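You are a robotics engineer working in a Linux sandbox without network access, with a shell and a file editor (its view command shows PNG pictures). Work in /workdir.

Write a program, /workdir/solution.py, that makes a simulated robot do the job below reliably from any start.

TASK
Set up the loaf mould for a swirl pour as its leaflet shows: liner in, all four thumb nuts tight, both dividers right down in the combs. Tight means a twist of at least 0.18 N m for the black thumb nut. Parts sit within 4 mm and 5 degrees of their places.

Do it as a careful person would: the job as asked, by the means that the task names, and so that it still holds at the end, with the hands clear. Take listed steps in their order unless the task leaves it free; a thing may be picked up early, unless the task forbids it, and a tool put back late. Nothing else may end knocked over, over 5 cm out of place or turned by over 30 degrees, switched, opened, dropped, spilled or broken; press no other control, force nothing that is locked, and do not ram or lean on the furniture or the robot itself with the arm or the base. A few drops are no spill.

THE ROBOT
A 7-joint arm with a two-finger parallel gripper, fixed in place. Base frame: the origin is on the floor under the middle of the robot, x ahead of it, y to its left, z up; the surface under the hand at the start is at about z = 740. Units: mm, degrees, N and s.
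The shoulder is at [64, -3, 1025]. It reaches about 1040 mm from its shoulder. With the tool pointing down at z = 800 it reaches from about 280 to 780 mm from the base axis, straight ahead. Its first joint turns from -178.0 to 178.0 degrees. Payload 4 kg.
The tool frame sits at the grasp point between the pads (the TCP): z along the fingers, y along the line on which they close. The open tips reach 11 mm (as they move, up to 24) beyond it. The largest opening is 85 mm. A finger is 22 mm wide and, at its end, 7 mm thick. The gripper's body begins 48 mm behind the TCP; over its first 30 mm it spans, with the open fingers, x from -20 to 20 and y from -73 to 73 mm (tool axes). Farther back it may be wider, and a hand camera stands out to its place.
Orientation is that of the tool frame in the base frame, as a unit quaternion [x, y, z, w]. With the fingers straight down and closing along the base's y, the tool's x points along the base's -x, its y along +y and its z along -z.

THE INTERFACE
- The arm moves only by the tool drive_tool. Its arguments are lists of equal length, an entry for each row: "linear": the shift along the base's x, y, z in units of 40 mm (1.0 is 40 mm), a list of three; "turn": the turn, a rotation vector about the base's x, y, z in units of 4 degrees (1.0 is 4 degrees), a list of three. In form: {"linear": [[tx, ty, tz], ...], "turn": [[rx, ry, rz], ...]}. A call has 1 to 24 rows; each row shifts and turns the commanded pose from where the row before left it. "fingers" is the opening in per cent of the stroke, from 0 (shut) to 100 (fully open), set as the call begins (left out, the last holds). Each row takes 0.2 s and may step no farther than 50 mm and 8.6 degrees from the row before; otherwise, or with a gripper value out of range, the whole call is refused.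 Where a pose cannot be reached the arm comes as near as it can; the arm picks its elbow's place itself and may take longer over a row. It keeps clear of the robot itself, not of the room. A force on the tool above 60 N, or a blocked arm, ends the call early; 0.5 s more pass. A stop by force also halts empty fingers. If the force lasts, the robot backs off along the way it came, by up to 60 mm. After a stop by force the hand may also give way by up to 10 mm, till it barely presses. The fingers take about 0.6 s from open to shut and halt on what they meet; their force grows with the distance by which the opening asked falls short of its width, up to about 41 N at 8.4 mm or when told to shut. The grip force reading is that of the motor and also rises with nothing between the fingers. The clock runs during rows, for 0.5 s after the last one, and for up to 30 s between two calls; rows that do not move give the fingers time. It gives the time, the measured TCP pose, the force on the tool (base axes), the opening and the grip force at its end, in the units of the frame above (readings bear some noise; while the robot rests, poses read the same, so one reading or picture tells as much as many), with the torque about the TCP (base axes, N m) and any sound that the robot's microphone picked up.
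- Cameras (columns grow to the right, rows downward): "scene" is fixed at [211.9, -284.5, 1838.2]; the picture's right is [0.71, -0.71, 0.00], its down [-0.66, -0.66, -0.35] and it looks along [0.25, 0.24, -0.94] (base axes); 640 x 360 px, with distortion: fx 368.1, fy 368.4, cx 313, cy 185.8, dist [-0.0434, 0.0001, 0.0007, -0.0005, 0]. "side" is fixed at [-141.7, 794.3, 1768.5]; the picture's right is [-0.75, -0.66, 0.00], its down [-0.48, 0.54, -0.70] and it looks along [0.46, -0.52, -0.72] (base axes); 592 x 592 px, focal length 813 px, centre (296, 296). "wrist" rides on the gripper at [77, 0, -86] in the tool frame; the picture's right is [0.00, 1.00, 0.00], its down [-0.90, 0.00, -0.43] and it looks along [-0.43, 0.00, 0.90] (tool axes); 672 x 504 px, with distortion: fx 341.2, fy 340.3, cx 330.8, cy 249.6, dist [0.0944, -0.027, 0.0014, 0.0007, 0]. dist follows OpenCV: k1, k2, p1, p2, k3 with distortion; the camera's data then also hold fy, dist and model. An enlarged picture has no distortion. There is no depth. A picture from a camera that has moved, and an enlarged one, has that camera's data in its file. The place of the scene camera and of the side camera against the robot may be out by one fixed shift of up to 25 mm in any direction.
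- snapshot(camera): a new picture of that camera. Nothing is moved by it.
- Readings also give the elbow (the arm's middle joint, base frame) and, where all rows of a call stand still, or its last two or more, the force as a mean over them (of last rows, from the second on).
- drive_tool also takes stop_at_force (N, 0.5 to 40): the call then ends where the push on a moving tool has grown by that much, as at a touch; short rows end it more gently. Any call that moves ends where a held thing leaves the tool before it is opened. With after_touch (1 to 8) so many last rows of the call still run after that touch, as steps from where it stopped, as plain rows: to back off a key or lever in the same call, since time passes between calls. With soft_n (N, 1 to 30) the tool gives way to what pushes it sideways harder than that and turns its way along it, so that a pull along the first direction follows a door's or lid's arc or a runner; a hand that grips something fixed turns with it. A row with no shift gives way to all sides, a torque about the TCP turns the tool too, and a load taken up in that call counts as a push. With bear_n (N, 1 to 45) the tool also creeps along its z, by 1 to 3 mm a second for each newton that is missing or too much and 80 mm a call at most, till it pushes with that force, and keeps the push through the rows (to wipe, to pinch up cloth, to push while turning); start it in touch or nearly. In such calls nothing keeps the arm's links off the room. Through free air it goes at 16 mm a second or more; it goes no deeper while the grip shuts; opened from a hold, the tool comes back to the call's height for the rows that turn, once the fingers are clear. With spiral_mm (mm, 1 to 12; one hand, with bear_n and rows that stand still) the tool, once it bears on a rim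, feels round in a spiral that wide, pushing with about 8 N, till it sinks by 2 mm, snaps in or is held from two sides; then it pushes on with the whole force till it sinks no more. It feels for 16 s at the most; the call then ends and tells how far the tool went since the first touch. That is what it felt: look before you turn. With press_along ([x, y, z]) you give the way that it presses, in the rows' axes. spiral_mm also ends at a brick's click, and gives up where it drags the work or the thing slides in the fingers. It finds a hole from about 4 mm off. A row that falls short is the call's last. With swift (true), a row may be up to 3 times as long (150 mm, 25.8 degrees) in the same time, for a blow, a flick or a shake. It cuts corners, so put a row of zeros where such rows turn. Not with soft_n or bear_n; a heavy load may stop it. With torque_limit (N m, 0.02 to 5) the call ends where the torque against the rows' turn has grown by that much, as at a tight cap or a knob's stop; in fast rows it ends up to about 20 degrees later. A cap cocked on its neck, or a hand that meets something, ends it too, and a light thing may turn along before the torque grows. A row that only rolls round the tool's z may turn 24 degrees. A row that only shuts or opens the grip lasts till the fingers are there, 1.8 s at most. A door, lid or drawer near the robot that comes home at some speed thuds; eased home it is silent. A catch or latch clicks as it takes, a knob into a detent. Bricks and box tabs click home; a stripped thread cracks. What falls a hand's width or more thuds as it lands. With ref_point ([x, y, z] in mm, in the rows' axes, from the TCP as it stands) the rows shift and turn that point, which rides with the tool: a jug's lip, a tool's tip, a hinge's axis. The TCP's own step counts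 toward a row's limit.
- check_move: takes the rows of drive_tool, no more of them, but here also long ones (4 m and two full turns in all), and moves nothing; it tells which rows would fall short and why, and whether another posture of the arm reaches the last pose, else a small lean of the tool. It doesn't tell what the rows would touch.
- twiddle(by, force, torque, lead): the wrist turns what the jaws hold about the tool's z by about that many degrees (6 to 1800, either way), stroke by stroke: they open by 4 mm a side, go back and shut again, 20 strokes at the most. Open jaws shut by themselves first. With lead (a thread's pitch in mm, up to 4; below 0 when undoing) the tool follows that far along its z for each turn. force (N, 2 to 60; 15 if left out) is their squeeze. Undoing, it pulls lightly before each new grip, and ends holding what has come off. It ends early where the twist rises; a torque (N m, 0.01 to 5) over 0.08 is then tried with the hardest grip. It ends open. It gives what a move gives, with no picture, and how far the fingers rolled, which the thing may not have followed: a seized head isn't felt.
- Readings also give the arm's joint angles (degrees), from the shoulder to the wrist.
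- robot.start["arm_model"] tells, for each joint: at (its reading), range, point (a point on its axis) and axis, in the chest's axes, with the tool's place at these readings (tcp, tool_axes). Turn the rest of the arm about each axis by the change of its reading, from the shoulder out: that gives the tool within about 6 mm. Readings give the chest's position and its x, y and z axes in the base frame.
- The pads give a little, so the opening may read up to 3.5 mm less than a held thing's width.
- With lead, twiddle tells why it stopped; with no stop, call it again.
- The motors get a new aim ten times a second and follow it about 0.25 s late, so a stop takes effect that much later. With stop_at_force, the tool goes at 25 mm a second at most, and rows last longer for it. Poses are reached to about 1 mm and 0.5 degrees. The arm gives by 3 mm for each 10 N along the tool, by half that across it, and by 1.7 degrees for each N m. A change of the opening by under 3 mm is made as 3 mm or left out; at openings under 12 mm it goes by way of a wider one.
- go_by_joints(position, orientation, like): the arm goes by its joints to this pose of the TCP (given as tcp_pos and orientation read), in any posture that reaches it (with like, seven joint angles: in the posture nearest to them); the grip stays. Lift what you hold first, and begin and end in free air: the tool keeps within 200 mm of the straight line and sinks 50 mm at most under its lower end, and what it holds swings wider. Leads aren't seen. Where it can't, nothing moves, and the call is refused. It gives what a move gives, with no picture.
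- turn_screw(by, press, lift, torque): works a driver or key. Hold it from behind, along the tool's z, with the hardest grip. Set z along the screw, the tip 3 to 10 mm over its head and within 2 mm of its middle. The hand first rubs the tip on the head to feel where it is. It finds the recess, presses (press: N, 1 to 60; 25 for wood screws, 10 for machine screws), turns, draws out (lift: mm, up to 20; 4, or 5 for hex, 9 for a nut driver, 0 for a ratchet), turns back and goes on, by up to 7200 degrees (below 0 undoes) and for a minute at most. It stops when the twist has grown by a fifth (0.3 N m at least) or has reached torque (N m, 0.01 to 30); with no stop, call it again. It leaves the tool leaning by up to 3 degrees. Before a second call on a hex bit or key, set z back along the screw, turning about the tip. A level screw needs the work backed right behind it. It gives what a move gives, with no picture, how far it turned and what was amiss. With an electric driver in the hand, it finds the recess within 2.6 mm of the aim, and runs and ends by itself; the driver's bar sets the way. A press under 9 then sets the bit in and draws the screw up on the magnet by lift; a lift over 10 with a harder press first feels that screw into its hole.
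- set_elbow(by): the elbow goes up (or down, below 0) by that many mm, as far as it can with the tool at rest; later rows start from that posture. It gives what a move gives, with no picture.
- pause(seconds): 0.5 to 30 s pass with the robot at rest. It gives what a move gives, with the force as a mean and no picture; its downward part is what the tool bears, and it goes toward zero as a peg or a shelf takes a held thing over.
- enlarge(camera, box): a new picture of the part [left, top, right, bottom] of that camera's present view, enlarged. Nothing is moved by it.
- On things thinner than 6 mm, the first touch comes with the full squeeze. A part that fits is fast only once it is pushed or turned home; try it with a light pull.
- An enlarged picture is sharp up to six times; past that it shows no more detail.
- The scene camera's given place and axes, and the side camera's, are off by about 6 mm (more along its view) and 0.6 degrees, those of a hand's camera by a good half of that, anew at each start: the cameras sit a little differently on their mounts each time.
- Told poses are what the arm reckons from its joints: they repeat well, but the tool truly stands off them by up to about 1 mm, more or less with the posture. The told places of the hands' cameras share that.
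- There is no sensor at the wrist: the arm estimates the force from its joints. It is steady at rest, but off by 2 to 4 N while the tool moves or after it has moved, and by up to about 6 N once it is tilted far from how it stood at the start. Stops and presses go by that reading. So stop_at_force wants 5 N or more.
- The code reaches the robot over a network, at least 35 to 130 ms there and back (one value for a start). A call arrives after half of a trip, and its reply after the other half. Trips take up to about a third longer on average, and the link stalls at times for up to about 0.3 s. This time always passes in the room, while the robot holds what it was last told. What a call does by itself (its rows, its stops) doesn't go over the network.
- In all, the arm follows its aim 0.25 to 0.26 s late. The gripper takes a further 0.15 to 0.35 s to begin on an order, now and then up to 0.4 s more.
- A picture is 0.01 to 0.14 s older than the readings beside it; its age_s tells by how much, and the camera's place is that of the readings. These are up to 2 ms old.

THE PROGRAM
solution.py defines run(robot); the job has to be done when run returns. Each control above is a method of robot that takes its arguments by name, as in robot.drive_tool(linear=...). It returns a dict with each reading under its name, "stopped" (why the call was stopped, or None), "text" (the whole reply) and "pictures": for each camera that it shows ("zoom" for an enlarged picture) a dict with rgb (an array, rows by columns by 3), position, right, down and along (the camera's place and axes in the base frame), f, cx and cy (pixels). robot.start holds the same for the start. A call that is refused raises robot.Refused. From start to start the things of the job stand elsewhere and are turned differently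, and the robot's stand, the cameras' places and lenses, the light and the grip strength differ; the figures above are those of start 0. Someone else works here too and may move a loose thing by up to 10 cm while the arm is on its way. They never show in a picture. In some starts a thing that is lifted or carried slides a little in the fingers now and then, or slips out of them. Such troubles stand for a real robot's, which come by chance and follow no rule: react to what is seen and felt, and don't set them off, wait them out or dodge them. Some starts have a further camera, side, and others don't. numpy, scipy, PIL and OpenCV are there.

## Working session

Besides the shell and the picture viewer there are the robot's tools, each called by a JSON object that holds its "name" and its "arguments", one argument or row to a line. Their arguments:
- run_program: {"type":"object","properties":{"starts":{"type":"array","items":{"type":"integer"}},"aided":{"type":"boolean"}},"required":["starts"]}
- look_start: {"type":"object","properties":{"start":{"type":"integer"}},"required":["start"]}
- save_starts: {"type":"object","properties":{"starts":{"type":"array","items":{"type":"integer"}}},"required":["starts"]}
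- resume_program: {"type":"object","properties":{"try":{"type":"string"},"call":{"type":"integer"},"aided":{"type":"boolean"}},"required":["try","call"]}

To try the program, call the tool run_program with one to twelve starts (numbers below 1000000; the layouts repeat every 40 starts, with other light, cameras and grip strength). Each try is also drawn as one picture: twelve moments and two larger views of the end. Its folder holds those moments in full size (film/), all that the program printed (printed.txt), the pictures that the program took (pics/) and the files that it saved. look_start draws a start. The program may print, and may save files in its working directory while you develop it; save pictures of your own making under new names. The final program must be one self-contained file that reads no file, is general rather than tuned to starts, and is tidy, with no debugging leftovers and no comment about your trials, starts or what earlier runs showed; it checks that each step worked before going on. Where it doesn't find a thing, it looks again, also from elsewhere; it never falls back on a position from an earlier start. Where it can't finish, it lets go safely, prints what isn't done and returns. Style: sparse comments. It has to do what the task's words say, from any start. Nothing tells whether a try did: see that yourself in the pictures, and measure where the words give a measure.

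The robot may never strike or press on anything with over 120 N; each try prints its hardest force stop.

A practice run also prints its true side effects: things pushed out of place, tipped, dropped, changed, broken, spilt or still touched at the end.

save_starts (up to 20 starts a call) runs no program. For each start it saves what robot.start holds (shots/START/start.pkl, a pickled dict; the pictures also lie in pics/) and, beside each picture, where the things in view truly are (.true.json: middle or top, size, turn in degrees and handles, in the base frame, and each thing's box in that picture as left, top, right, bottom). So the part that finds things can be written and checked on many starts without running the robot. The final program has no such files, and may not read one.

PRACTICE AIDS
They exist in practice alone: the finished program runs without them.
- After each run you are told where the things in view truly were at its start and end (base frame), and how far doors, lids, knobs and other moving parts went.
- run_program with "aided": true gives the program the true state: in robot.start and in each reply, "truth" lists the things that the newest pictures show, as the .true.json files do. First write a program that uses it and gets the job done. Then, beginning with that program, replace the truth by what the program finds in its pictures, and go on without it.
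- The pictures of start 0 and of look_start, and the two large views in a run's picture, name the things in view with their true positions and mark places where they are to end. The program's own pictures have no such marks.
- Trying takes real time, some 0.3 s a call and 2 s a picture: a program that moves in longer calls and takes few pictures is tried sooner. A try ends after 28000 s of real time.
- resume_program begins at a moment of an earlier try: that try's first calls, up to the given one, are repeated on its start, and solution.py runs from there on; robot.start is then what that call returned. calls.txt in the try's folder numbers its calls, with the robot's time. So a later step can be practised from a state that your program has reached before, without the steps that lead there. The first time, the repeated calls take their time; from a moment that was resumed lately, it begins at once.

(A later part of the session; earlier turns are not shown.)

View /workdir/v/a.png

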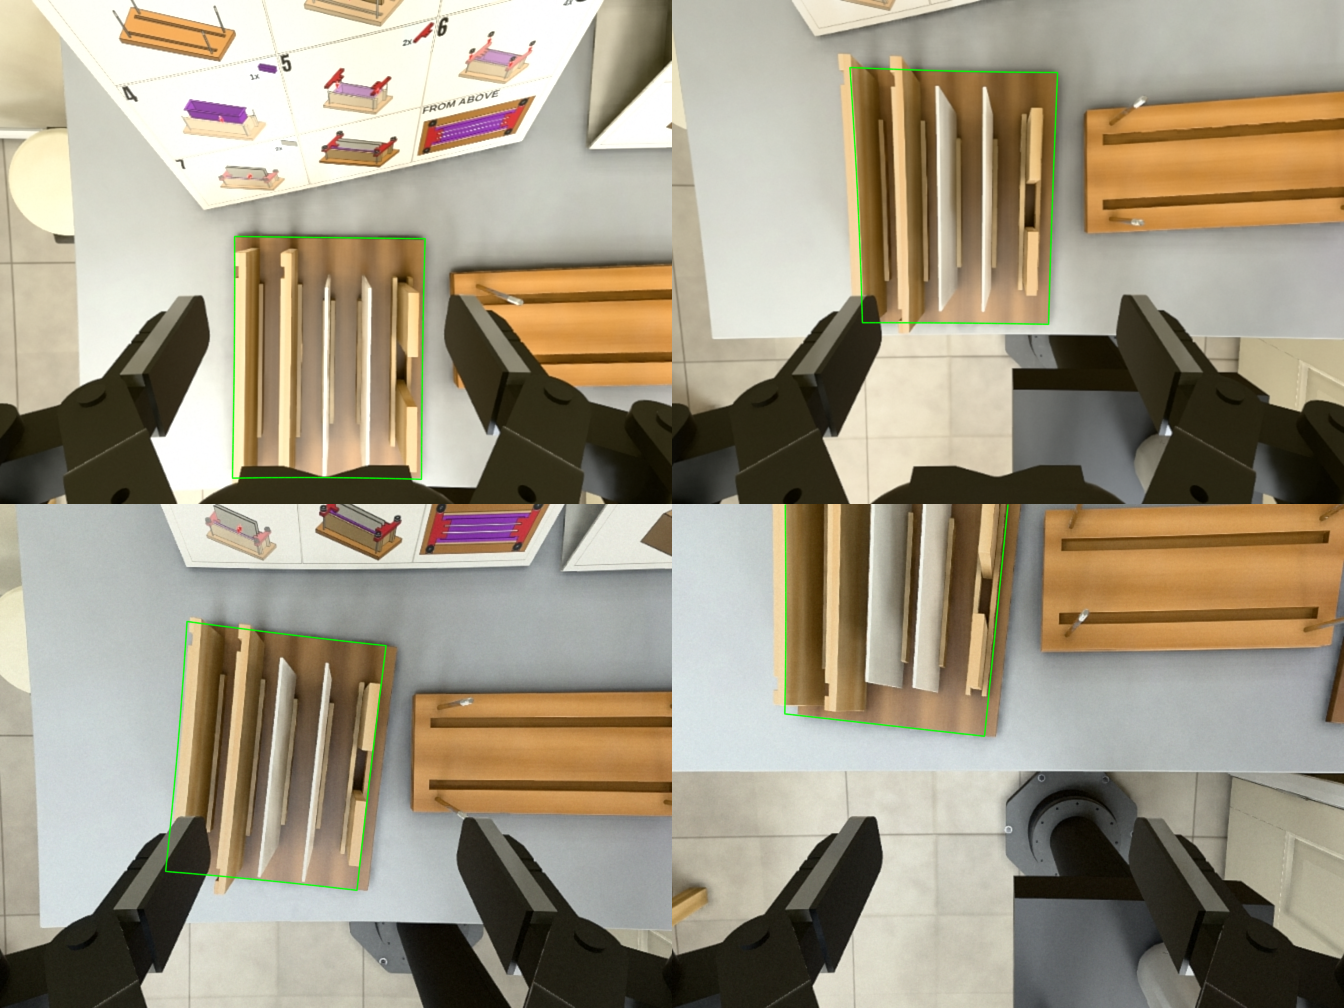

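```bash
cd /workdir && ls && wc -l src/*.py && cat src/e_job.py
```

```text
__pycache__
cal.py
chk.py
dev.py
e1.py
e10.py
e11.py
e12.py
e13.py
e14.py
e15.py
e16.py
e17.py
e18.py
e19.py
e2.py
e20.py
e21.py
e22.py
e23.py
e24.py
e25.py
e26.py
e3.py
e4.py
e5.py
e6.py
e7.py
e8.py
e9.py
ev.sh
final.py
final_v1.py
final_v2.py
geo1.py
ld.py
lg.sh
mk.sh
mont.py
old10
old3
old4
old5
old6
old7
old8
old9
pics
pl.py
plot.py
rl.sh
runs
sb.py
shots
solution.py
src
st.py
start0
strip.py
t1.py
t10.py
t11.py
t12.py
t13.py
t14.py
t15.py
t16.py
t17.py
t18.py
t19.py
t2.py
t20.py
t21.py
t22.py
t23.py
t24.py
t25.py
t26.py
t27.py
t28.py
t28s.py
t29.py
t29s.py
t3.py
t30.py
t31.py
t32.py
t33.py
t34.py
t35.py
t36.py
t37.py
t38.py
t39.py
t4.py
t40.py
t5.py
t6.py
t7.py
t8.py
t9.py
tru.py
un.py
v
vt.py
xlib.py
   100 src/a_geom.py
   175 src/b_shapes.py
   334 src/c_vision.py
   137 src/cc_seek.py
   154 src/d_arm.py
   530 src/e_job.py
   300 src/ee_rescue.py
   293 src/f_nuts.py
    26 src/g_run.py
  2049 total

# ---------------------------------------------------------------- the mould

CLEAR_Z = 885.0
LEFT, MIDDLE, RIGHT = 260, -60, -390
ON_TABLE = (3, 3, .3, .05, .05, 1)


def opening_for(width):
    return min(width + 13, 85)


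def grasp_at(x, y, width, depth, pitch, flip):
    """The hand over a top face with its fingertips this deep below it."""
    lean = np.radians(abs(pitch))
    height = tip_reach(width) * np.cos(lean) + 11 * np.sin(lean) - depth
    return shift(0, y, 0) @ rz(flip) @ pointing_down((x, 0, height), 0, pitch)


class Way:
    """How a kind of part is taken and set in.

    Heights are over its seat: it meets the mould at `entry`, is safely in under `engaged` and is let go at `drop`.
    `slides` are the (x, z, pitch) that it may slip by in the jaws; `ledge` is how far aside it can be rested.
    """

    def __init__(self, side, count, point, width, depth, slides, entry, engaged, drop=0, ledge=0,
                 pitches=(0,), turns=(0, 180)):
        self.side, self.count, self.width, self.depth, self.slides = side, count, width, depth, slides
        self.entry, self.engaged, self.drop, self.ledge, self.turns = entry, engaged, drop, ledge, turns
        self.grasps = [grasp_at(*point, width, depth, pitch, flip) for pitch in pitches for flip in (0, 180)]


ALONG, ROUGH = np.arange(-12, 12.1, 0.5), ((0, -3, 3, -6, 6), (0, -4, -8), (0, -5, 5))
WAYS = {LONG: Way(LEFT, 2, (45, 0), 12, 20, (np.arange(-8.4, 8.5, 1.2), [0], [0]),
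                  entry=8, engaged=5.5, ledge=22, turns=(0,)),
        SHORT: Way(LEFT, 2, (-5, 0), 12, 20, (ALONG, range(-16, 17), np.r_[-24:-10, -10:10:0.5, 10:25]),
                   entry=69, engaged=62),
        LINER: Way(RIGHT, 1, (40, 33.9), 9.2, 11, ROUGH, entry=69, engaged=55, drop=9),
        COMB: Way(RIGHT, 2, (0, -14.5), 51, 11, ROUGH,
                  entry=28, engaged=2, turns=(0,), pitches=(0, -10, 10, -20, 20, -30, 30, 40, 48)),
        # Let go early, as deeper down the opening fingers would push the other divider over.
        DIVIDER: Way(LEFT, 2, (45, 0), 3, 15, (ALONG, range(-2, 3), np.arange(-2, 2.1, 0.5)),
                     entry=79, engaged=14, drop=12, ledge=10)}


class Job:
    def __init__(self, robot):
        self.arm = Arm(robot)
        self.base, self.top, self.placed = None, TABLE_Z + 20, []
        self.held, self.grip, self.source = None, SAME, None
        self.boards, self.loose = {}, []

    def mould(self):
        return [(BASE, SAME)] + self.placed

    def solids(self):
        return [(self.base @ rel, shape.boxes, 0.0) for shape, rel in self.mould()]

    def in_mould(self, point):
        return (abs(apply(inv(self.base), point)[:2]) < (165, 75)).all()

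    def travel(self, T):
        """Up, across and down; with small things or none in the hand, across by the joints."""
        arm = self.arm
        askew = abs(arm.reply['joint angles'][2]) > 15 and self.held in (None, NUT)
        if askew or norm((T - arm.pose)[:2, 3]) > 15 or norm(turn_of(T @ inv(arm.pose))) > 20:
            z = CLEAR_Z + (75 if self.held in (None, NUT) else max(self.held.size[2], 25))
            z += 40 * (max(slant(arm.pose), slant(T)) > 34)
            up, over = [arm.eased(at(P, (*P[:2, 3], max(P[2, 3], z)))) for P in (arm.pose, T)]
            if self.held not in (None, NUT):
                return arm.go(up, over, T)
            if norm((up - arm.pose)[:3, 3]) > 5:
                arm.go(up)
            arm.swing(over)
        if norm((T - arm.pose)[:3, 3]) > 2 or norm(turn_of(T @ inv(arm.pose))) > 2:
            arm.go(T)

    def overlook(self, y, count=2):
        views = []
        for x, aside, pitch in ((560, 30, 22), (380, -30, 18), (420, 30, 0), (490, -50, 24))[:count]:
            self.travel(self.arm.drawn_in(pointing_down((x, y + aside, 1090), 0, pitch)))
            views.append(self.arm.look())
        return views

    def survey(self):
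        """Finds the bare base and calibrates the hand camera on it."""
        arm = self.arm
        for x, aside in ((440, 0), (400, 80), (480, -80)):
            self.travel(pointing_down((x, MIDDLE + aside, 1150), 0, 25.5))
            views = [arm.look()]
            _, base = search(BASE, views, self.top, (500, MIDDLE), 250, np.arange(0, 180, 1.5), 1)[0]
            fit = Fit([(BASE, SAME)], base, views, (5, 5, 5, .3, .3, 2))
            log('base', pf(fit))
            if fit.share < 0.4:
                continue
            for y, z, yaw, pitch in ((70, 200, 90, 0), (0, 150, 90, 30), (110, 200, 0, 0), (-110, 200, 0, 0),
                                     (0, 150, -90, 30), (-70, 200, -90, 0)):
                self.travel(arm.drawn_in(pointing_down(fit.T[:3, 3] + (0, y, z), yaw, pitch)))
                views.append(arm.look())
            mend, base, share = calibrate(views, fit.T)
            log('cal', p6(mend), pz(base), share)
            if share > 0.75:
                arm.mend, self.base, self.top = mend, base, base[2, 3]
                self.boards = {shape: self.find_board(shape, y) for shape, y in ((BOARD, RIGHT), (RACK, LEFT))}
                return
        raise Trouble('the base is not in sight')

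    def fit_mould(self, T, views, others, bare=False, widths=WIDTHS):
        """The fit of the mould from about T; a bare fit goes by the base alone."""
        group, T = self.mould(), level(T, self.top)
        if bare:
            group, others = group[:1], [*others, *[(T @ rel, shape.boxes, 0) for shape, rel in self.placed]]
        fit = Fit(group, T, views, ON_TABLE, others, widths)
        log('  mould', p6(inv(self.base) @ fit.T), f'{fit.share:.2f}/{fit.seen} x{fit.weakest:.2f}', bare, len(widths), base_truth(self, fit.T))
        return fit

    def check_mould(self, views, others=()):
        """Takes the mould's pose afresh; False if it is not about where it was."""
        for bare, widths, least in ((False, WIDTHS, 0.39), (False, (20, 12) + WIDTHS, 0.55), (True, WIDTHS, 0.6)):
            fit = self.fit_mould(self.base, views, others, bare, widths)
            draw(fit, f'm{_N[0]}')
            if fit.weakest > least:
                self.base = fit.T
                return True
        return False

    def find_mould(self):
        """Seeks the mould from above, by its base and by its large parts."""
        log('FIND MOULD')
        for count, least in ((2, 0.45), (4, 0.3)):
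            views, guesses = self.overlook(self.base[1, 3], count), [self.base]
            load = [(view.hand @ self.grip, self.held.boxes, 4) for view in views] if self.held else []
            for shape, rel in self.mould():
                if shape in (BASE, LONG, LINER):
                    T = self.base @ rel
                    found = search(shape, views, T[2, 3], T[:2, 3], 160, yaw_of(T) + np.arange(-60, 60, 1.5), 2)
                    guesses += [T @ inv(rel) for _, T in found]
            fit = max((self.fit_mould(T, views, load, bare) for T in guesses for bare in (False, True)),
                      key=lambda fit: fit.weakest * (fit.seen > 60))
            if fit.weakest > least:
                self.base = fit.T
                return
        raise Trouble('the mould is not in sight')

    def review(self):
        """Measures the base and its parts afresh, as they shift within their play; gives the parts that are amiss."""
        for sought in (False, True):
            views = []
            for end in sorted((-1, 1), key=lambda end: -end * apply(inv(self.base), self.arm.pose[:3, 3])[0]):
                stand = apply(self.base, (125 * end, 20 * end, 200)) - (32, 0, 0)
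                self.travel(self.arm.drawn_in(pointing_down(stand, 0, 25.5)))
                views.append(self.arm.look())
            if self.check_mould(views) or sought:
                break
            self.find_mould()
        fit = self.fit_mould(self.base, views, (), True, (10,) + WIDTHS)
        draw(fit, f'r{_N[0]}')
        poses, amiss = self.solids(), []
        if fit.share > 0.45:
            self.base = fit.T
        for k, (shape, rel) in enumerate(self.placed):
            fits = [Fit([(shape, SAME)], poses[k + 1][0] @ shift(0, y, 0), views, (1, 1, .3, .2, .2, .3),
                        poses[:k + 1] + poses[k + 2:]) for y in ((0, -3, 3) if shape is DIVIDER else (0,))]
            fit = max(fits, key=lambda fit: fit.worth + 5 * (fit is fits[0]))
            log('  again', shape.name, (inv(self.base) @ fit.T - rel)[:3, 3], f'{fit.share:.2f}/{fit.seen}', held_truth(self, fit.T, shape), [round(f.worth) for f in fits])
            if fit.share > 0.4:
                self.placed[k] = shape, level(inv(self.base) @ fit.T, rel[2, 3])
            lean = abs((self.placed[k][1] - self.slot(np.sign(rel[1, 3])))[1, 3]) if shape is DIVIDER else 0
            if shape is DIVIDER: log('  lean', lean)
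            if fit.share <= 0.4 and fit.seen > 30 or lean > 1.3:
                amiss.append((shape, rel))
        return amiss

    def nudge(self, place):
        """Pushes a long wall that leans out of its groove upright."""
        log('NUDGE')
        arm = self.arm
        against = min((self.base @ place @ grasp_at(0, -18, 0, 12, 0, flip) for flip in (0, 180)), key=self.strain)
        beside = frame(-17 * (self.base @ place)[:3, 1]) @ against
        self.travel(shift(0, 0, 50) @ beside)
        arm.open_to(0)
        arm.go(beside, against, stop_at_force=8, step=4)
        arm.go(at(beside, (*beside[:2, 3], arm.pose[2, 3])), shift(0, 0, 50) @ beside)

    def straighten(self, place):
        """Lifts a divider that leans in its slots till it hangs straight, with the thin ends of the fingers alone."""
        log('STRAIGHTEN')
        arm = self.arm
        hand = min((self.base @ place @ grasp_at(0, 0, 3, 5, 0, flip) for flip in (0, 180)), key=self.strain)
        self.travel(shift(0, 0, 20) @ hand)
        arm.open_to(15)
        arm.go(hand, stop_at_force=8, step=4)
        if not arm.stopped:
            arm.open_to(0)
            arm.go(shift(0, 0, 15) @ hand, step=3)
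            arm.go(shift(0, 0, 3) @ hand, stop_at_force=8, step=3)
            arm.open_to(13)
        arm.rise(30)

    def true_up(self):
        """Sets long walls and dividers that lean upright; gives the names of the parts still amiss."""
        amiss = self.review()
        for _ in range(2):
            leaning = [(shape, rel) for shape, rel in amiss if shape in (LONG, DIVIDER)]
            for shape, rel in leaning:
                if shape is LONG:
                    self.nudge(rel)
                else:
                    self.straighten(self.slot(np.sign(rel[1, 3])))
                self.arm.open_to(85)
            if leaning:
                amiss = self.review()
        return [shape.name for shape, _ in amiss]

    def find_board(self, shape, y):
        for count in (2, 4):
            views = self.overlook(y, count)
            _, T = search(shape, views, self.top - 20 + shape.size[2], (500, y), 220, np.arange(-45, 45, 1.5), 1)[0]
            fit = Fit([(shape, SAME)], T, views, (3, 3, .3, .1, .1, 2), self.solids())
            log('board', shape.name, pf(fit))
            if fit.share > 0.35:
                return fit.T
        raise Trouble(f'the {shape.name} is not in sight')

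    def bounds(self):
        """The table, the plane that the leaflets stand behind and the room's wall, each with its z into the open."""
        rack, board = (self.boards[shape][:3, 3] for shape in (RACK, BOARD))
        return [shift(0, 0, self.top - 20), frame((rack + board) / 2 + (200, 0, 0)) @ ry(-66),
                frame(board - (0, 285, 0)) @ rx(-90)]

    def furniture(self):
        return [(T, SLAB, 0) for T in self.bounds()] + [(T, shape.boxes, 0) for shape, T in self.boards.items()]

    def find(self, shape):
        """The pose of an upright loose part, or None; of those that show about equally well, the nearest."""
        way = WAYS[shape]
        views, found = self.overlook(way.side), []
        for score, T in search(shape, views, self.top - 20 + BOARD.size[2] + shape.size[2], (520, way.side), 290,
                               np.arange(0, 360 / len(way.turns), 1.5), 5):
            fit = Fit([(shape, SAME)], T, views, (3, 3, .7, .3, .3, 1.5), self.solids())
            log('  cand', shape.name, f'{score:.2f}', pf(fit))
            if fit.share > 0.5 and score * fit.share > 0.3 and not self.in_mould(T[:3, 3]):
                found.append((score * fit.share ** 3, fit.T))
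        good = [T for worth, T in found if worth > 0.7 * max(f[0] for f in found)]
        return min(good, key=lambda T: norm(T[:3, 3] - self.arm.shoulder), default=None)

    def strain(self, hand):
        """How much this pose twists the wrist; infinite if the arm cannot work there."""
        arm = self.arm
        return abs(arm.posture(hand)[6]) if arm.reaches(hand) and arm.reaches(shift(0, 0, 40) @ hand) else np.inf

    def usual_grasps(self, shape, place):
        """For each usual grasp, its cost at the place and the part's turn there."""
        way, goal = WAYS[shape], self.base @ place
        return [(*min((self.strain(goal @ rz(turn) @ grasp) + 30 * slant(grasp), turn) for turn in way.turns), grasp)
                for grasp in way.grasps]

    def close_on(self, shape, T, grasp, width):
        arm, hover = self.arm, self.arm.pose
        arm.open_to(opening_for(width))
        arm.go(T @ grasp @ shift(0, 0, -WAYS[shape].depth - 10), T @ grasp, stop_at_force=10)
        if not arm.stopped and arm.shut_on(width):
            self.held, self.grip, self.source = shape, inv(grasp), arm.pose
            arm.rise(30)
            return True
        self.let_go(opening_for(width))
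        arm.go(hover)
        return False

    def take(self, shape, T, place):
        """Takes an upright part; gives its place as it is held, or None."""
        arm, way = self.arm, WAYS[shape]
        cost, turn, grasp = min(((cost + self.strain(T @ grasp), turn, grasp)
                                 for cost, turn, grasp in self.usual_grasps(shape, place)), key=lambda o: o[0])
        if cost == np.inf:
            return None
        self.travel(arm.drawn_in(shift(0, 0, 70) @ T @ grasp))
        fit = Fit([(shape, SAME)], T, [arm.look()], (3, 3, .3, .2, .2, 1), self.solids(), (10, 4, 2, 1.5))
        log('hover', shape.name, pf(fit))
        draw(fit, f'f{_N[0]}')
        return place @ rz(turn) if fit.share > 0.5 and self.close_on(shape, fit.T, grasp, way.width) else None

    def let_go(self, opening):
        self.arm.open_to(opening)
        self.held = None
        self.arm.go(self.arm.pose @ shift(0, 0, -30), step=12)

    def carry(self, T, floor=CLEAR_Z):
        """Up, round by the joints and down, with the hand and its load over the floor and off the leaflets."""
        arm = self.arm
        points = corners(np.concatenate([hand_boxes(85), HOUSINGS]))
        if self.held:
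            points = np.concatenate([points, apply(self.grip, corners(self.held.boxes))])

        def aloft(P):
            for plane in [shift(0, 0, floor - 10)] + self.bounds()[1:]:
                P = frame(plane[:3, 2] * max(10 - apply(inv(plane) @ P, points)[:, 2].min(), 0)) @ P
            return arm.drawn_in(P)

        first, last = (arm.posture(aloft(P)) for P in (arm.pose, T))
        arc = np.linspace(first, last, int(abs(last - first).max() / 7) + 2)
        arm.go(*[aloft(arm.pose_at(joints)) for joints in arc], step=30)
        if abs(arm.reply['joint angles'][2]) > 15 and not self.held:
            arm.swing(aloft(T))
        arm.go(T, step=20)
        log('carried', p6(inv(T) @ arm.pose), arm.posture(T).round(), arm.reply['joint angles'])

    def put_back(self):
        """Lowers the held part to where it came from and lets it settle between the fingers."""
        # Carried high, as a part that has turned in the fingers hangs lower than reckoned.
        self.carry(shift(0, 0, 60) @ self.source, CLEAR_Z + 60)
        self.arm.go(shift(0, 0, -5) @ self.source, stop_at_force=10, step=4)
        self.arm.open_to(self.arm.gap + 4)
        self.let_go(self.arm.gap + 9)

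    def shelve(self):
        """Levels the held divider in a wide slot of the rack and leans it there; it would miss its own narrow one."""
        arm, slot = self.arm, self.boards[RACK] @ shift(0, SLOTS[-1][1], 0)
        hand = min((slot @ shift(0, 0, DIVIDER.size[2]) @ rz(turn) @ inv(self.grip) for turn in (0, 180)),
                   key=self.strain)
        self.carry(shift(0, 0, 80) @ hand, CLEAR_Z + 60)
        arm.go(shift(0, 0, 10) @ hand, stop_at_force=12, step=4)
        arm.bear(15, 20)
        arm.go(*[slot @ shift(0, lean / 7, 1) @ rx(lean) @ inv(slot) @ hand for lean in (0, 27)], step=5)
        self.let_go(opening_for(DIVIDER.size[1]))

    def withdraw(self):
        """Puts back what the hand still holds and takes the hand clear."""
        try:
            if self.held:
                self.put_back()
        except Slipped:
            print('The part in the hand slipped out.')
        self.arm.rise(max(1000 - self.arm.pose[2, 3], 0))

    def sight_slab(self):
        """The fit in the hand of a thin part, whose edges stand out by staying put while the hand moves."""
        arm, wire = self.arm, self.held.wire
        views, stand = [arm.look()], arm.pose
        for side in (-1, 1):
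            arm.go(stand @ shift(7 * side, 3 * side, 0), stop_at_force=10)
            views.append(arm.look())
        seen = [view.from_hand() for view in views]
        slid = slide_of(wire, self.grip, seen, WAYS[self.held].slides)
        return Fit([(wire, SAME)], slid, seen, (.5, .1, .2, .1, .2, .3), widths=NARROW), views

    def sight_outline(self):
        """The fit in the hand of a part whose top face shows well."""
        way, group, view = WAYS[self.held], [(self.held, SAME)], self.arm.look()
        sigma, widths = ((1, .3, .1, .1, .05, .3), NARROW) if way.ledge else ((1, .3, .7, 1, 1.5, .3), WIDTHS)
        fits = [Fit(group, self.grip @ shift(x, 0, z) @ ry(pitch), [view.from_hand()], sigma, (), widths)
                for x, z, pitch in itertools.product(*way.slides)]
        best = max(fits, key=lambda fit: fit.worth - 0.3 * norm((fit.T - self.grip)[:3, 3]))
        return best if way.ledge else Fit(group, best.T, [view.from_hand()], sigma), [view]

    def size_up(self):
        """Looks how the part sits in the fingers and where the mould is; False if the mould has been moved."""
        shape, slab = self.held, self.held in (SHORT, DIVIDER)
        part, views = self.sight_slab() if slab else self.sight_outline()
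        self.grip = part.T
        log('size', shape.name, 'grip', p6(rx(180) @ self.grip), f'{part.share:.2f}/{part.seen}', held_truth(self, self.arm.pose @ part.T))
        draw(part, f'h{_N[0]}')
        if part.share < 0.6 and shape is not LONG or slab and slant(self.grip) > 15:
            raise Askew
        return self.check_mould(views, [(view.hand @ part.T, shape.boxes, 1) for view in views])

    def above(self, place, height):
        return self.base @ shift(0, 0, height) @ place @ inv(self.grip)

    def height(self, place):
        return (inv(self.base) @ self.arm.pose @ self.grip)[2, 3] - place[2, 3]

    def level_off(self, place):
        """Rests the held slab on the ledge beside its slot, which undoes any sag and tells how low it hangs."""
        arm, way = self.arm, WAYS[self.held]
        ledge = shift(0, -np.sign(place[1, 3]) * way.ledge, 0) @ place
        arm.go(self.above(ledge, self.height(place)))
        arm.go(self.above(ledge, way.entry - 10), stop_at_force=8, step=4)
        log('ledge', self.height(place) - way.entry)
        if arm.stopped:
            part = arm.pose @ self.grip
            part = part @ ry(np.degrees(np.arcsin(part[2, 0])))
            self.grip = inv(arm.pose) @ shift(0, 0, way.entry - self.height(place)) @ part
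        arm.go(self.above(ledge, way.entry + 6))

    def hook_in(self, place):
        """Lowers one corner of the held part and slides it home, which leaves all the play to the other corners."""
        (x, y, _), (length, width, depth) = np.sign(inv(self.grip)[:3, 3].round()), self.held.size
        if self.held is DIVIDER:
            corner, tilt = (x * length / 2, 0, 15 - depth), (0, 5 * x, 0)
            steps = ((-3, 4, 1), (-3, -15, 1), (2, -15, 1), (2.2, -15, .6), (2.4, -15, .2), (2.5, -15, -.2),
                     (.7, -20, 0))
        else:
            corner, tilt = (-x * (length / 2 - 6), -y * (width / 2 - 6), -depth), (8 * y, -2.3 * x, 0)
            steps = ((-3.5, 5, 1), (-3.5, -5, 1), (2, -5, 1), (2, -7, .5), (2, -10, 0), (0, -14, 0))
        outward, poses = np.sign(corner) * (1, 1, 0), []
        for out, z, share in steps:
            tipped = frame(corner + out * outward, np.multiply(tilt, share)) @ inv(frame(corner))
            poses.append(self.above(place @ tipped, WAYS[self.held].entry + z))
        self.arm.go(poses[0], step=4)
        self.arm.go(*poses[1:], step=2, stop_at_force=12)

    def over(self, place):
        return self.above(place, max(WAYS[self.held].entry + 45, ROD_TOP + 20 + self.held.size[2] - place[2, 3]))

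    def set_in(self, place):
        arm, way, hooked, sought = self.arm, WAYS[self.held], self.held in (LINER, DIVIDER), False
        for _ in range(5):
            self.travel(self.over(place))
            load = [(arm.pose @ self.grip, self.held.boxes, 4)]
            seen = self.check_mould([arm.look()], load) if way.ledge else self.size_up()
            if seen or sought:
                if way.ledge:
                    self.level_off(place)
                arm.go(self.above(place, way.entry + 6), stop_at_force=12)
                seen = self.size_up()
            sought = not (seen or sought)
            if sought:
                self.find_mould()
                continue
            log('REL', p6(inv(self.base @ place) @ arm.pose @ self.grip))
            if hooked:
                self.hook_in(place)
            else:
                arm.go(self.above(place, way.entry + 4))
            if not arm.stopped:
                arm.go(self.above(place, way.drop or -2), stop_at_force=8, step=4)
            log('height', self.height(place))
            before = np.inf
            while not hooked and way.engaged < self.height(place) < before - 2:
                before = self.height(place)
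                arm.bear(12, 3, spiral_mm=3 if before > way.entry - 3 else 2)
                log('height spiral', self.height(place))
            if self.height(place) < way.engaged:
                if self.height(place) > way.drop + 2:
                    arm.bear(18, 20)
                    log('height push', self.height(place))
                return
            if self.held in (SHORT, LONG):
                break
        raise Askew

    def examine(self, shape, place):
        """The pose of a part that is about in its place, seen from two sides; None if it is not there."""
        arm, views = self.arm, []
        stand = at(arm.pose, (*arm.pose[:2, 3], self.top + place[2, 3] + 100))
        for side in (-65, 65):
            up = at(stand, (*arm.pose[:2, 3], stand[2, 3]))
            arm.go(arm.drawn_in(up), arm.drawn_in(stand @ shift(0, side, 0)), fingers=100)
            views.append(arm.look())
        if not self.check_mould(views, [(self.base @ place, shape.boxes, 1)]):
            return None
        fits = [Fit([(shape, SAME)], self.base @ shift(0, 0, z) @ place, views, (1.5, 1.5, 2, .7, .7, .5),
                    self.solids()) for z in (0, 5, 10, 20)]
        fit = max(fits, key=lambda f: round(f.share * 5))
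        log('placed', shape.name, p6(inv(self.base @ place) @ fit.T), pf(fit), held_truth(self, fit.T, shape))
        draw(fit, f'p{_N[0]}')
        return fit.T if fit.share > 0.5 else None

    def is_at(self, shape, T, place):
        play = (3, 5.5 if shape is DIVIDER else 3, 3)
        return any(norm((apply(inv(self.base @ place @ rz(turn)) @ T, shape.points) - shape.points) / play).max() < 1
                   for turn in WAYS[shape].turns)

    def accept(self, shape, T, place):
        """Counts the part as fitted if T is its place."""
        if not self.is_at(shape, T, place):
            return False
        self.placed.append((shape, level(inv(self.base) @ T, place[2, 3])))
        save(self, f'done{len(self.placed)}')
        return True

    def fit_part(self, shape, place):
        T, amiss = self.find(shape), WAYS[shape].side
        for _ in range(8):
            try:
                goal = None if T is None else self.take(shape, T, place)
                goal = Rescue(self, shape, place).fetch(amiss) if goal is None else goal
                if goal is None:
                    return
                save(self, f'held{len(self.placed)}')
                try:
                    self.set_in(goal)
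                    self.let_go(opening_for(WAYS[shape].width))
                    T = self.examine(shape, goal)
                except Askew:
                    log('ASKEW')
                    (self.shelve if shape is DIVIDER else self.put_back)()
                    T = None
                if T is not None and self.accept(shape, T, goal):
                    return
            except Slipped:
                log('SLIPPED', shape.name)
                self.held, T = None, None
                save(self, f'slip{_N[0]}')
                self.arm.pause(2)
            amiss = self.arm.pose[1, 3]
        raise Trouble(f'the {shape.name} does not stay in its place')

    def spanning(self, shape, local, near, z):
        """The level place whose x runs between the two points of the placed shapes that lie nearest to `near`."""
        points = np.concatenate([apply(rel, local) for s, rel in self.placed if s is shape])
        a, b = (points[norm(points[:, :2] - n).argmin()] for n in near)
        return shift(*(a + b)[:2] / 2, z) @ rz(np.degrees(np.arctan2(*(b - a)[1::-1])))

    def long_wall(self, side):
        """Fits this wall, and the other one again if it had to make way."""
        count = len(self.placed) + 1
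        for side in (side, -side) * 2:
            self.fit_part(LONG, shift(0, side * WALL_Y, WALL_TOP) @ rz(90 + 90 * side))
            if len(self.placed) == count:
                return
        raise Trouble('the long walls do not stay in their places')

    def short_wall(self, end):
        self.fit_part(SHORT, self.spanning(LONG, [(-DADO_X, 2, 0), (DADO_X, 2, 0)],
                                           [(end * DADO_X, -WALL_Y), (end * DADO_X, WALL_Y)], WALL_TOP))

    def liner(self):
        self.fit_part(LINER, shift(0, 0, LINER.size[2]))

    def comb(self, end):
        self.fit_part(COMB, shift(end * (ROD_X + 0.2), 0, WALL_TOP + COMB.size[2]) @ rz(-90 * end))

    def slot(self, side):
        return self.spanning(COMB, [(-10, -28, 0), (10, -28, 0)], [(-107, 10 * side), (107, 10 * side)], DIVIDER_TOP)

    def divider(self, side):
        self.fit_part(DIVIDER, self.slot(side))
```

```bash
cd /workdir && cat e26.py mk.sh && cat src/g_run.py
```

```text
PLAN=[('pivot',20),('pivot',-20),('go',0),('drop',.55)]
_set_in=Job.set_in
def tr(job):
    t=job.arm.robot.truth
    return [(x['centre'],x['tilt'],x['yaw']) for x in (t['things'] if isinstance(t,dict) else t) if 'divider' in x['name']]
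def set_in(job,place):
    arm,shape=job.arm,job.held
    kind,val=PLAN.pop(0) if PLAN else ('go',0)
    log('TEST',kind,val,tr(job))
    if kind=='go': return _set_in(job,place)
    if kind=='pivot':
        flat=job.base@shift(0,115*np.sign((inv(job.base)@shift(0,0,0))[1,3]),80)@rz(yaw_of(place))@inv(job.grip)
        tipped=at(flat@ry(val),flat[:3,3])
        job.travel(shift(0,0,150)@flat); arm.go(shift(0,0,80)@tipped); arm.go(shift(0,0,30)@tipped,stop_at_force=12,step=4); arm.bear(18,20)
        arm.go(shift(0,0,190)@tipped); arm.go(shift(0,0,190)@flat); arm.look(); log('PIVOTED',tr(job)); raise Askew
    T=job.over(place); z=CLEAR_Z+max(shape.size[2],25)
    up,over=[arm.drawn_in(at(P,(*P[:2,3],max(P[2,3],z)))) for P in (arm.pose,T)]
    poses=[arm.pose]
    for W in (up,over,T): poses+=arm.line(poses[-1],W,40)
    k=max(1,int(val*(len(poses)-1)))
    arm.rows(poses[1:k+1]); arm.least_gap=0
    arm.rows((poses[k+1:k+4]+[poses[-1]]*3)[:3],fingers=float(min(100,(arm.gap+12)/.85)))
    log('DROP',shape.name,k,len(poses)); raise Slipped
Job.set_in=set_in
_stock=Rescue.take_stock
def take_stock(s,y):
    s.count=getattr(s,'count',0)+1
    if s.count>2: raise Trouble('enough')
    _stock(s,y); log('TRUE',tr(s.job))
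Rescue.take_stock=take_stock
def run(robot):
    robot=Spy(robot); job=Job(robot); restore(job,'/workdir/v/state288.pkl')
    try:
        log('AMISS',job.true_up())
        for side in (-1,1): job.divider(side); log('IN',side)
        log('ALL DONE')
    except (Trouble,Slipped) as e: log('TROUBLE',repr(e)); print(repr(e))
#!/bin/bash
cd /workdir; cat src/[a-z]*_*.py dev.py "$@" > solution.py; python3 -m py_compile solution.py


# ---------------------------------------------------------------- the leaflet's steps

def run(robot):
    robot = Spy(robot)
    job = Job(robot)
    nuts = Nuts(job)
    steps = [('finding the base', job.survey),
             ('first long wall', lambda: job.long_wall(-1)), ('second long wall', lambda: job.long_wall(1)),
             ('first short wall', lambda: job.short_wall(-1)), ('second short wall', lambda: job.short_wall(1)),
             ('liner', job.liner),
             ('first comb', lambda: job.comb(-1)), ('second comb', lambda: job.comb(1)),
             ('first two thumb nuts', lambda: nuts.clamp(-1)), ('last two thumb nuts', lambda: nuts.clamp(1)),
             ('first divider', lambda: job.divider(-1)), ('second divider', lambda: job.divider(1))]
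    resume(job, steps)
    try:
        while steps:
            steps[0][1]()
            steps.pop(0)
            amiss = job.true_up() if job.placed else []
        print(f'Not seen in place at the end: {", ".join(amiss)}.' if amiss else 'The mould is set up.')
    except (Trouble, robot.Refused) as trouble:
        log('TROUBLE', trouble)
        print(f'Stopped: {trouble}. Not done: {", ".join(name for name, _ in steps)}.')
    job.withdraw()
```

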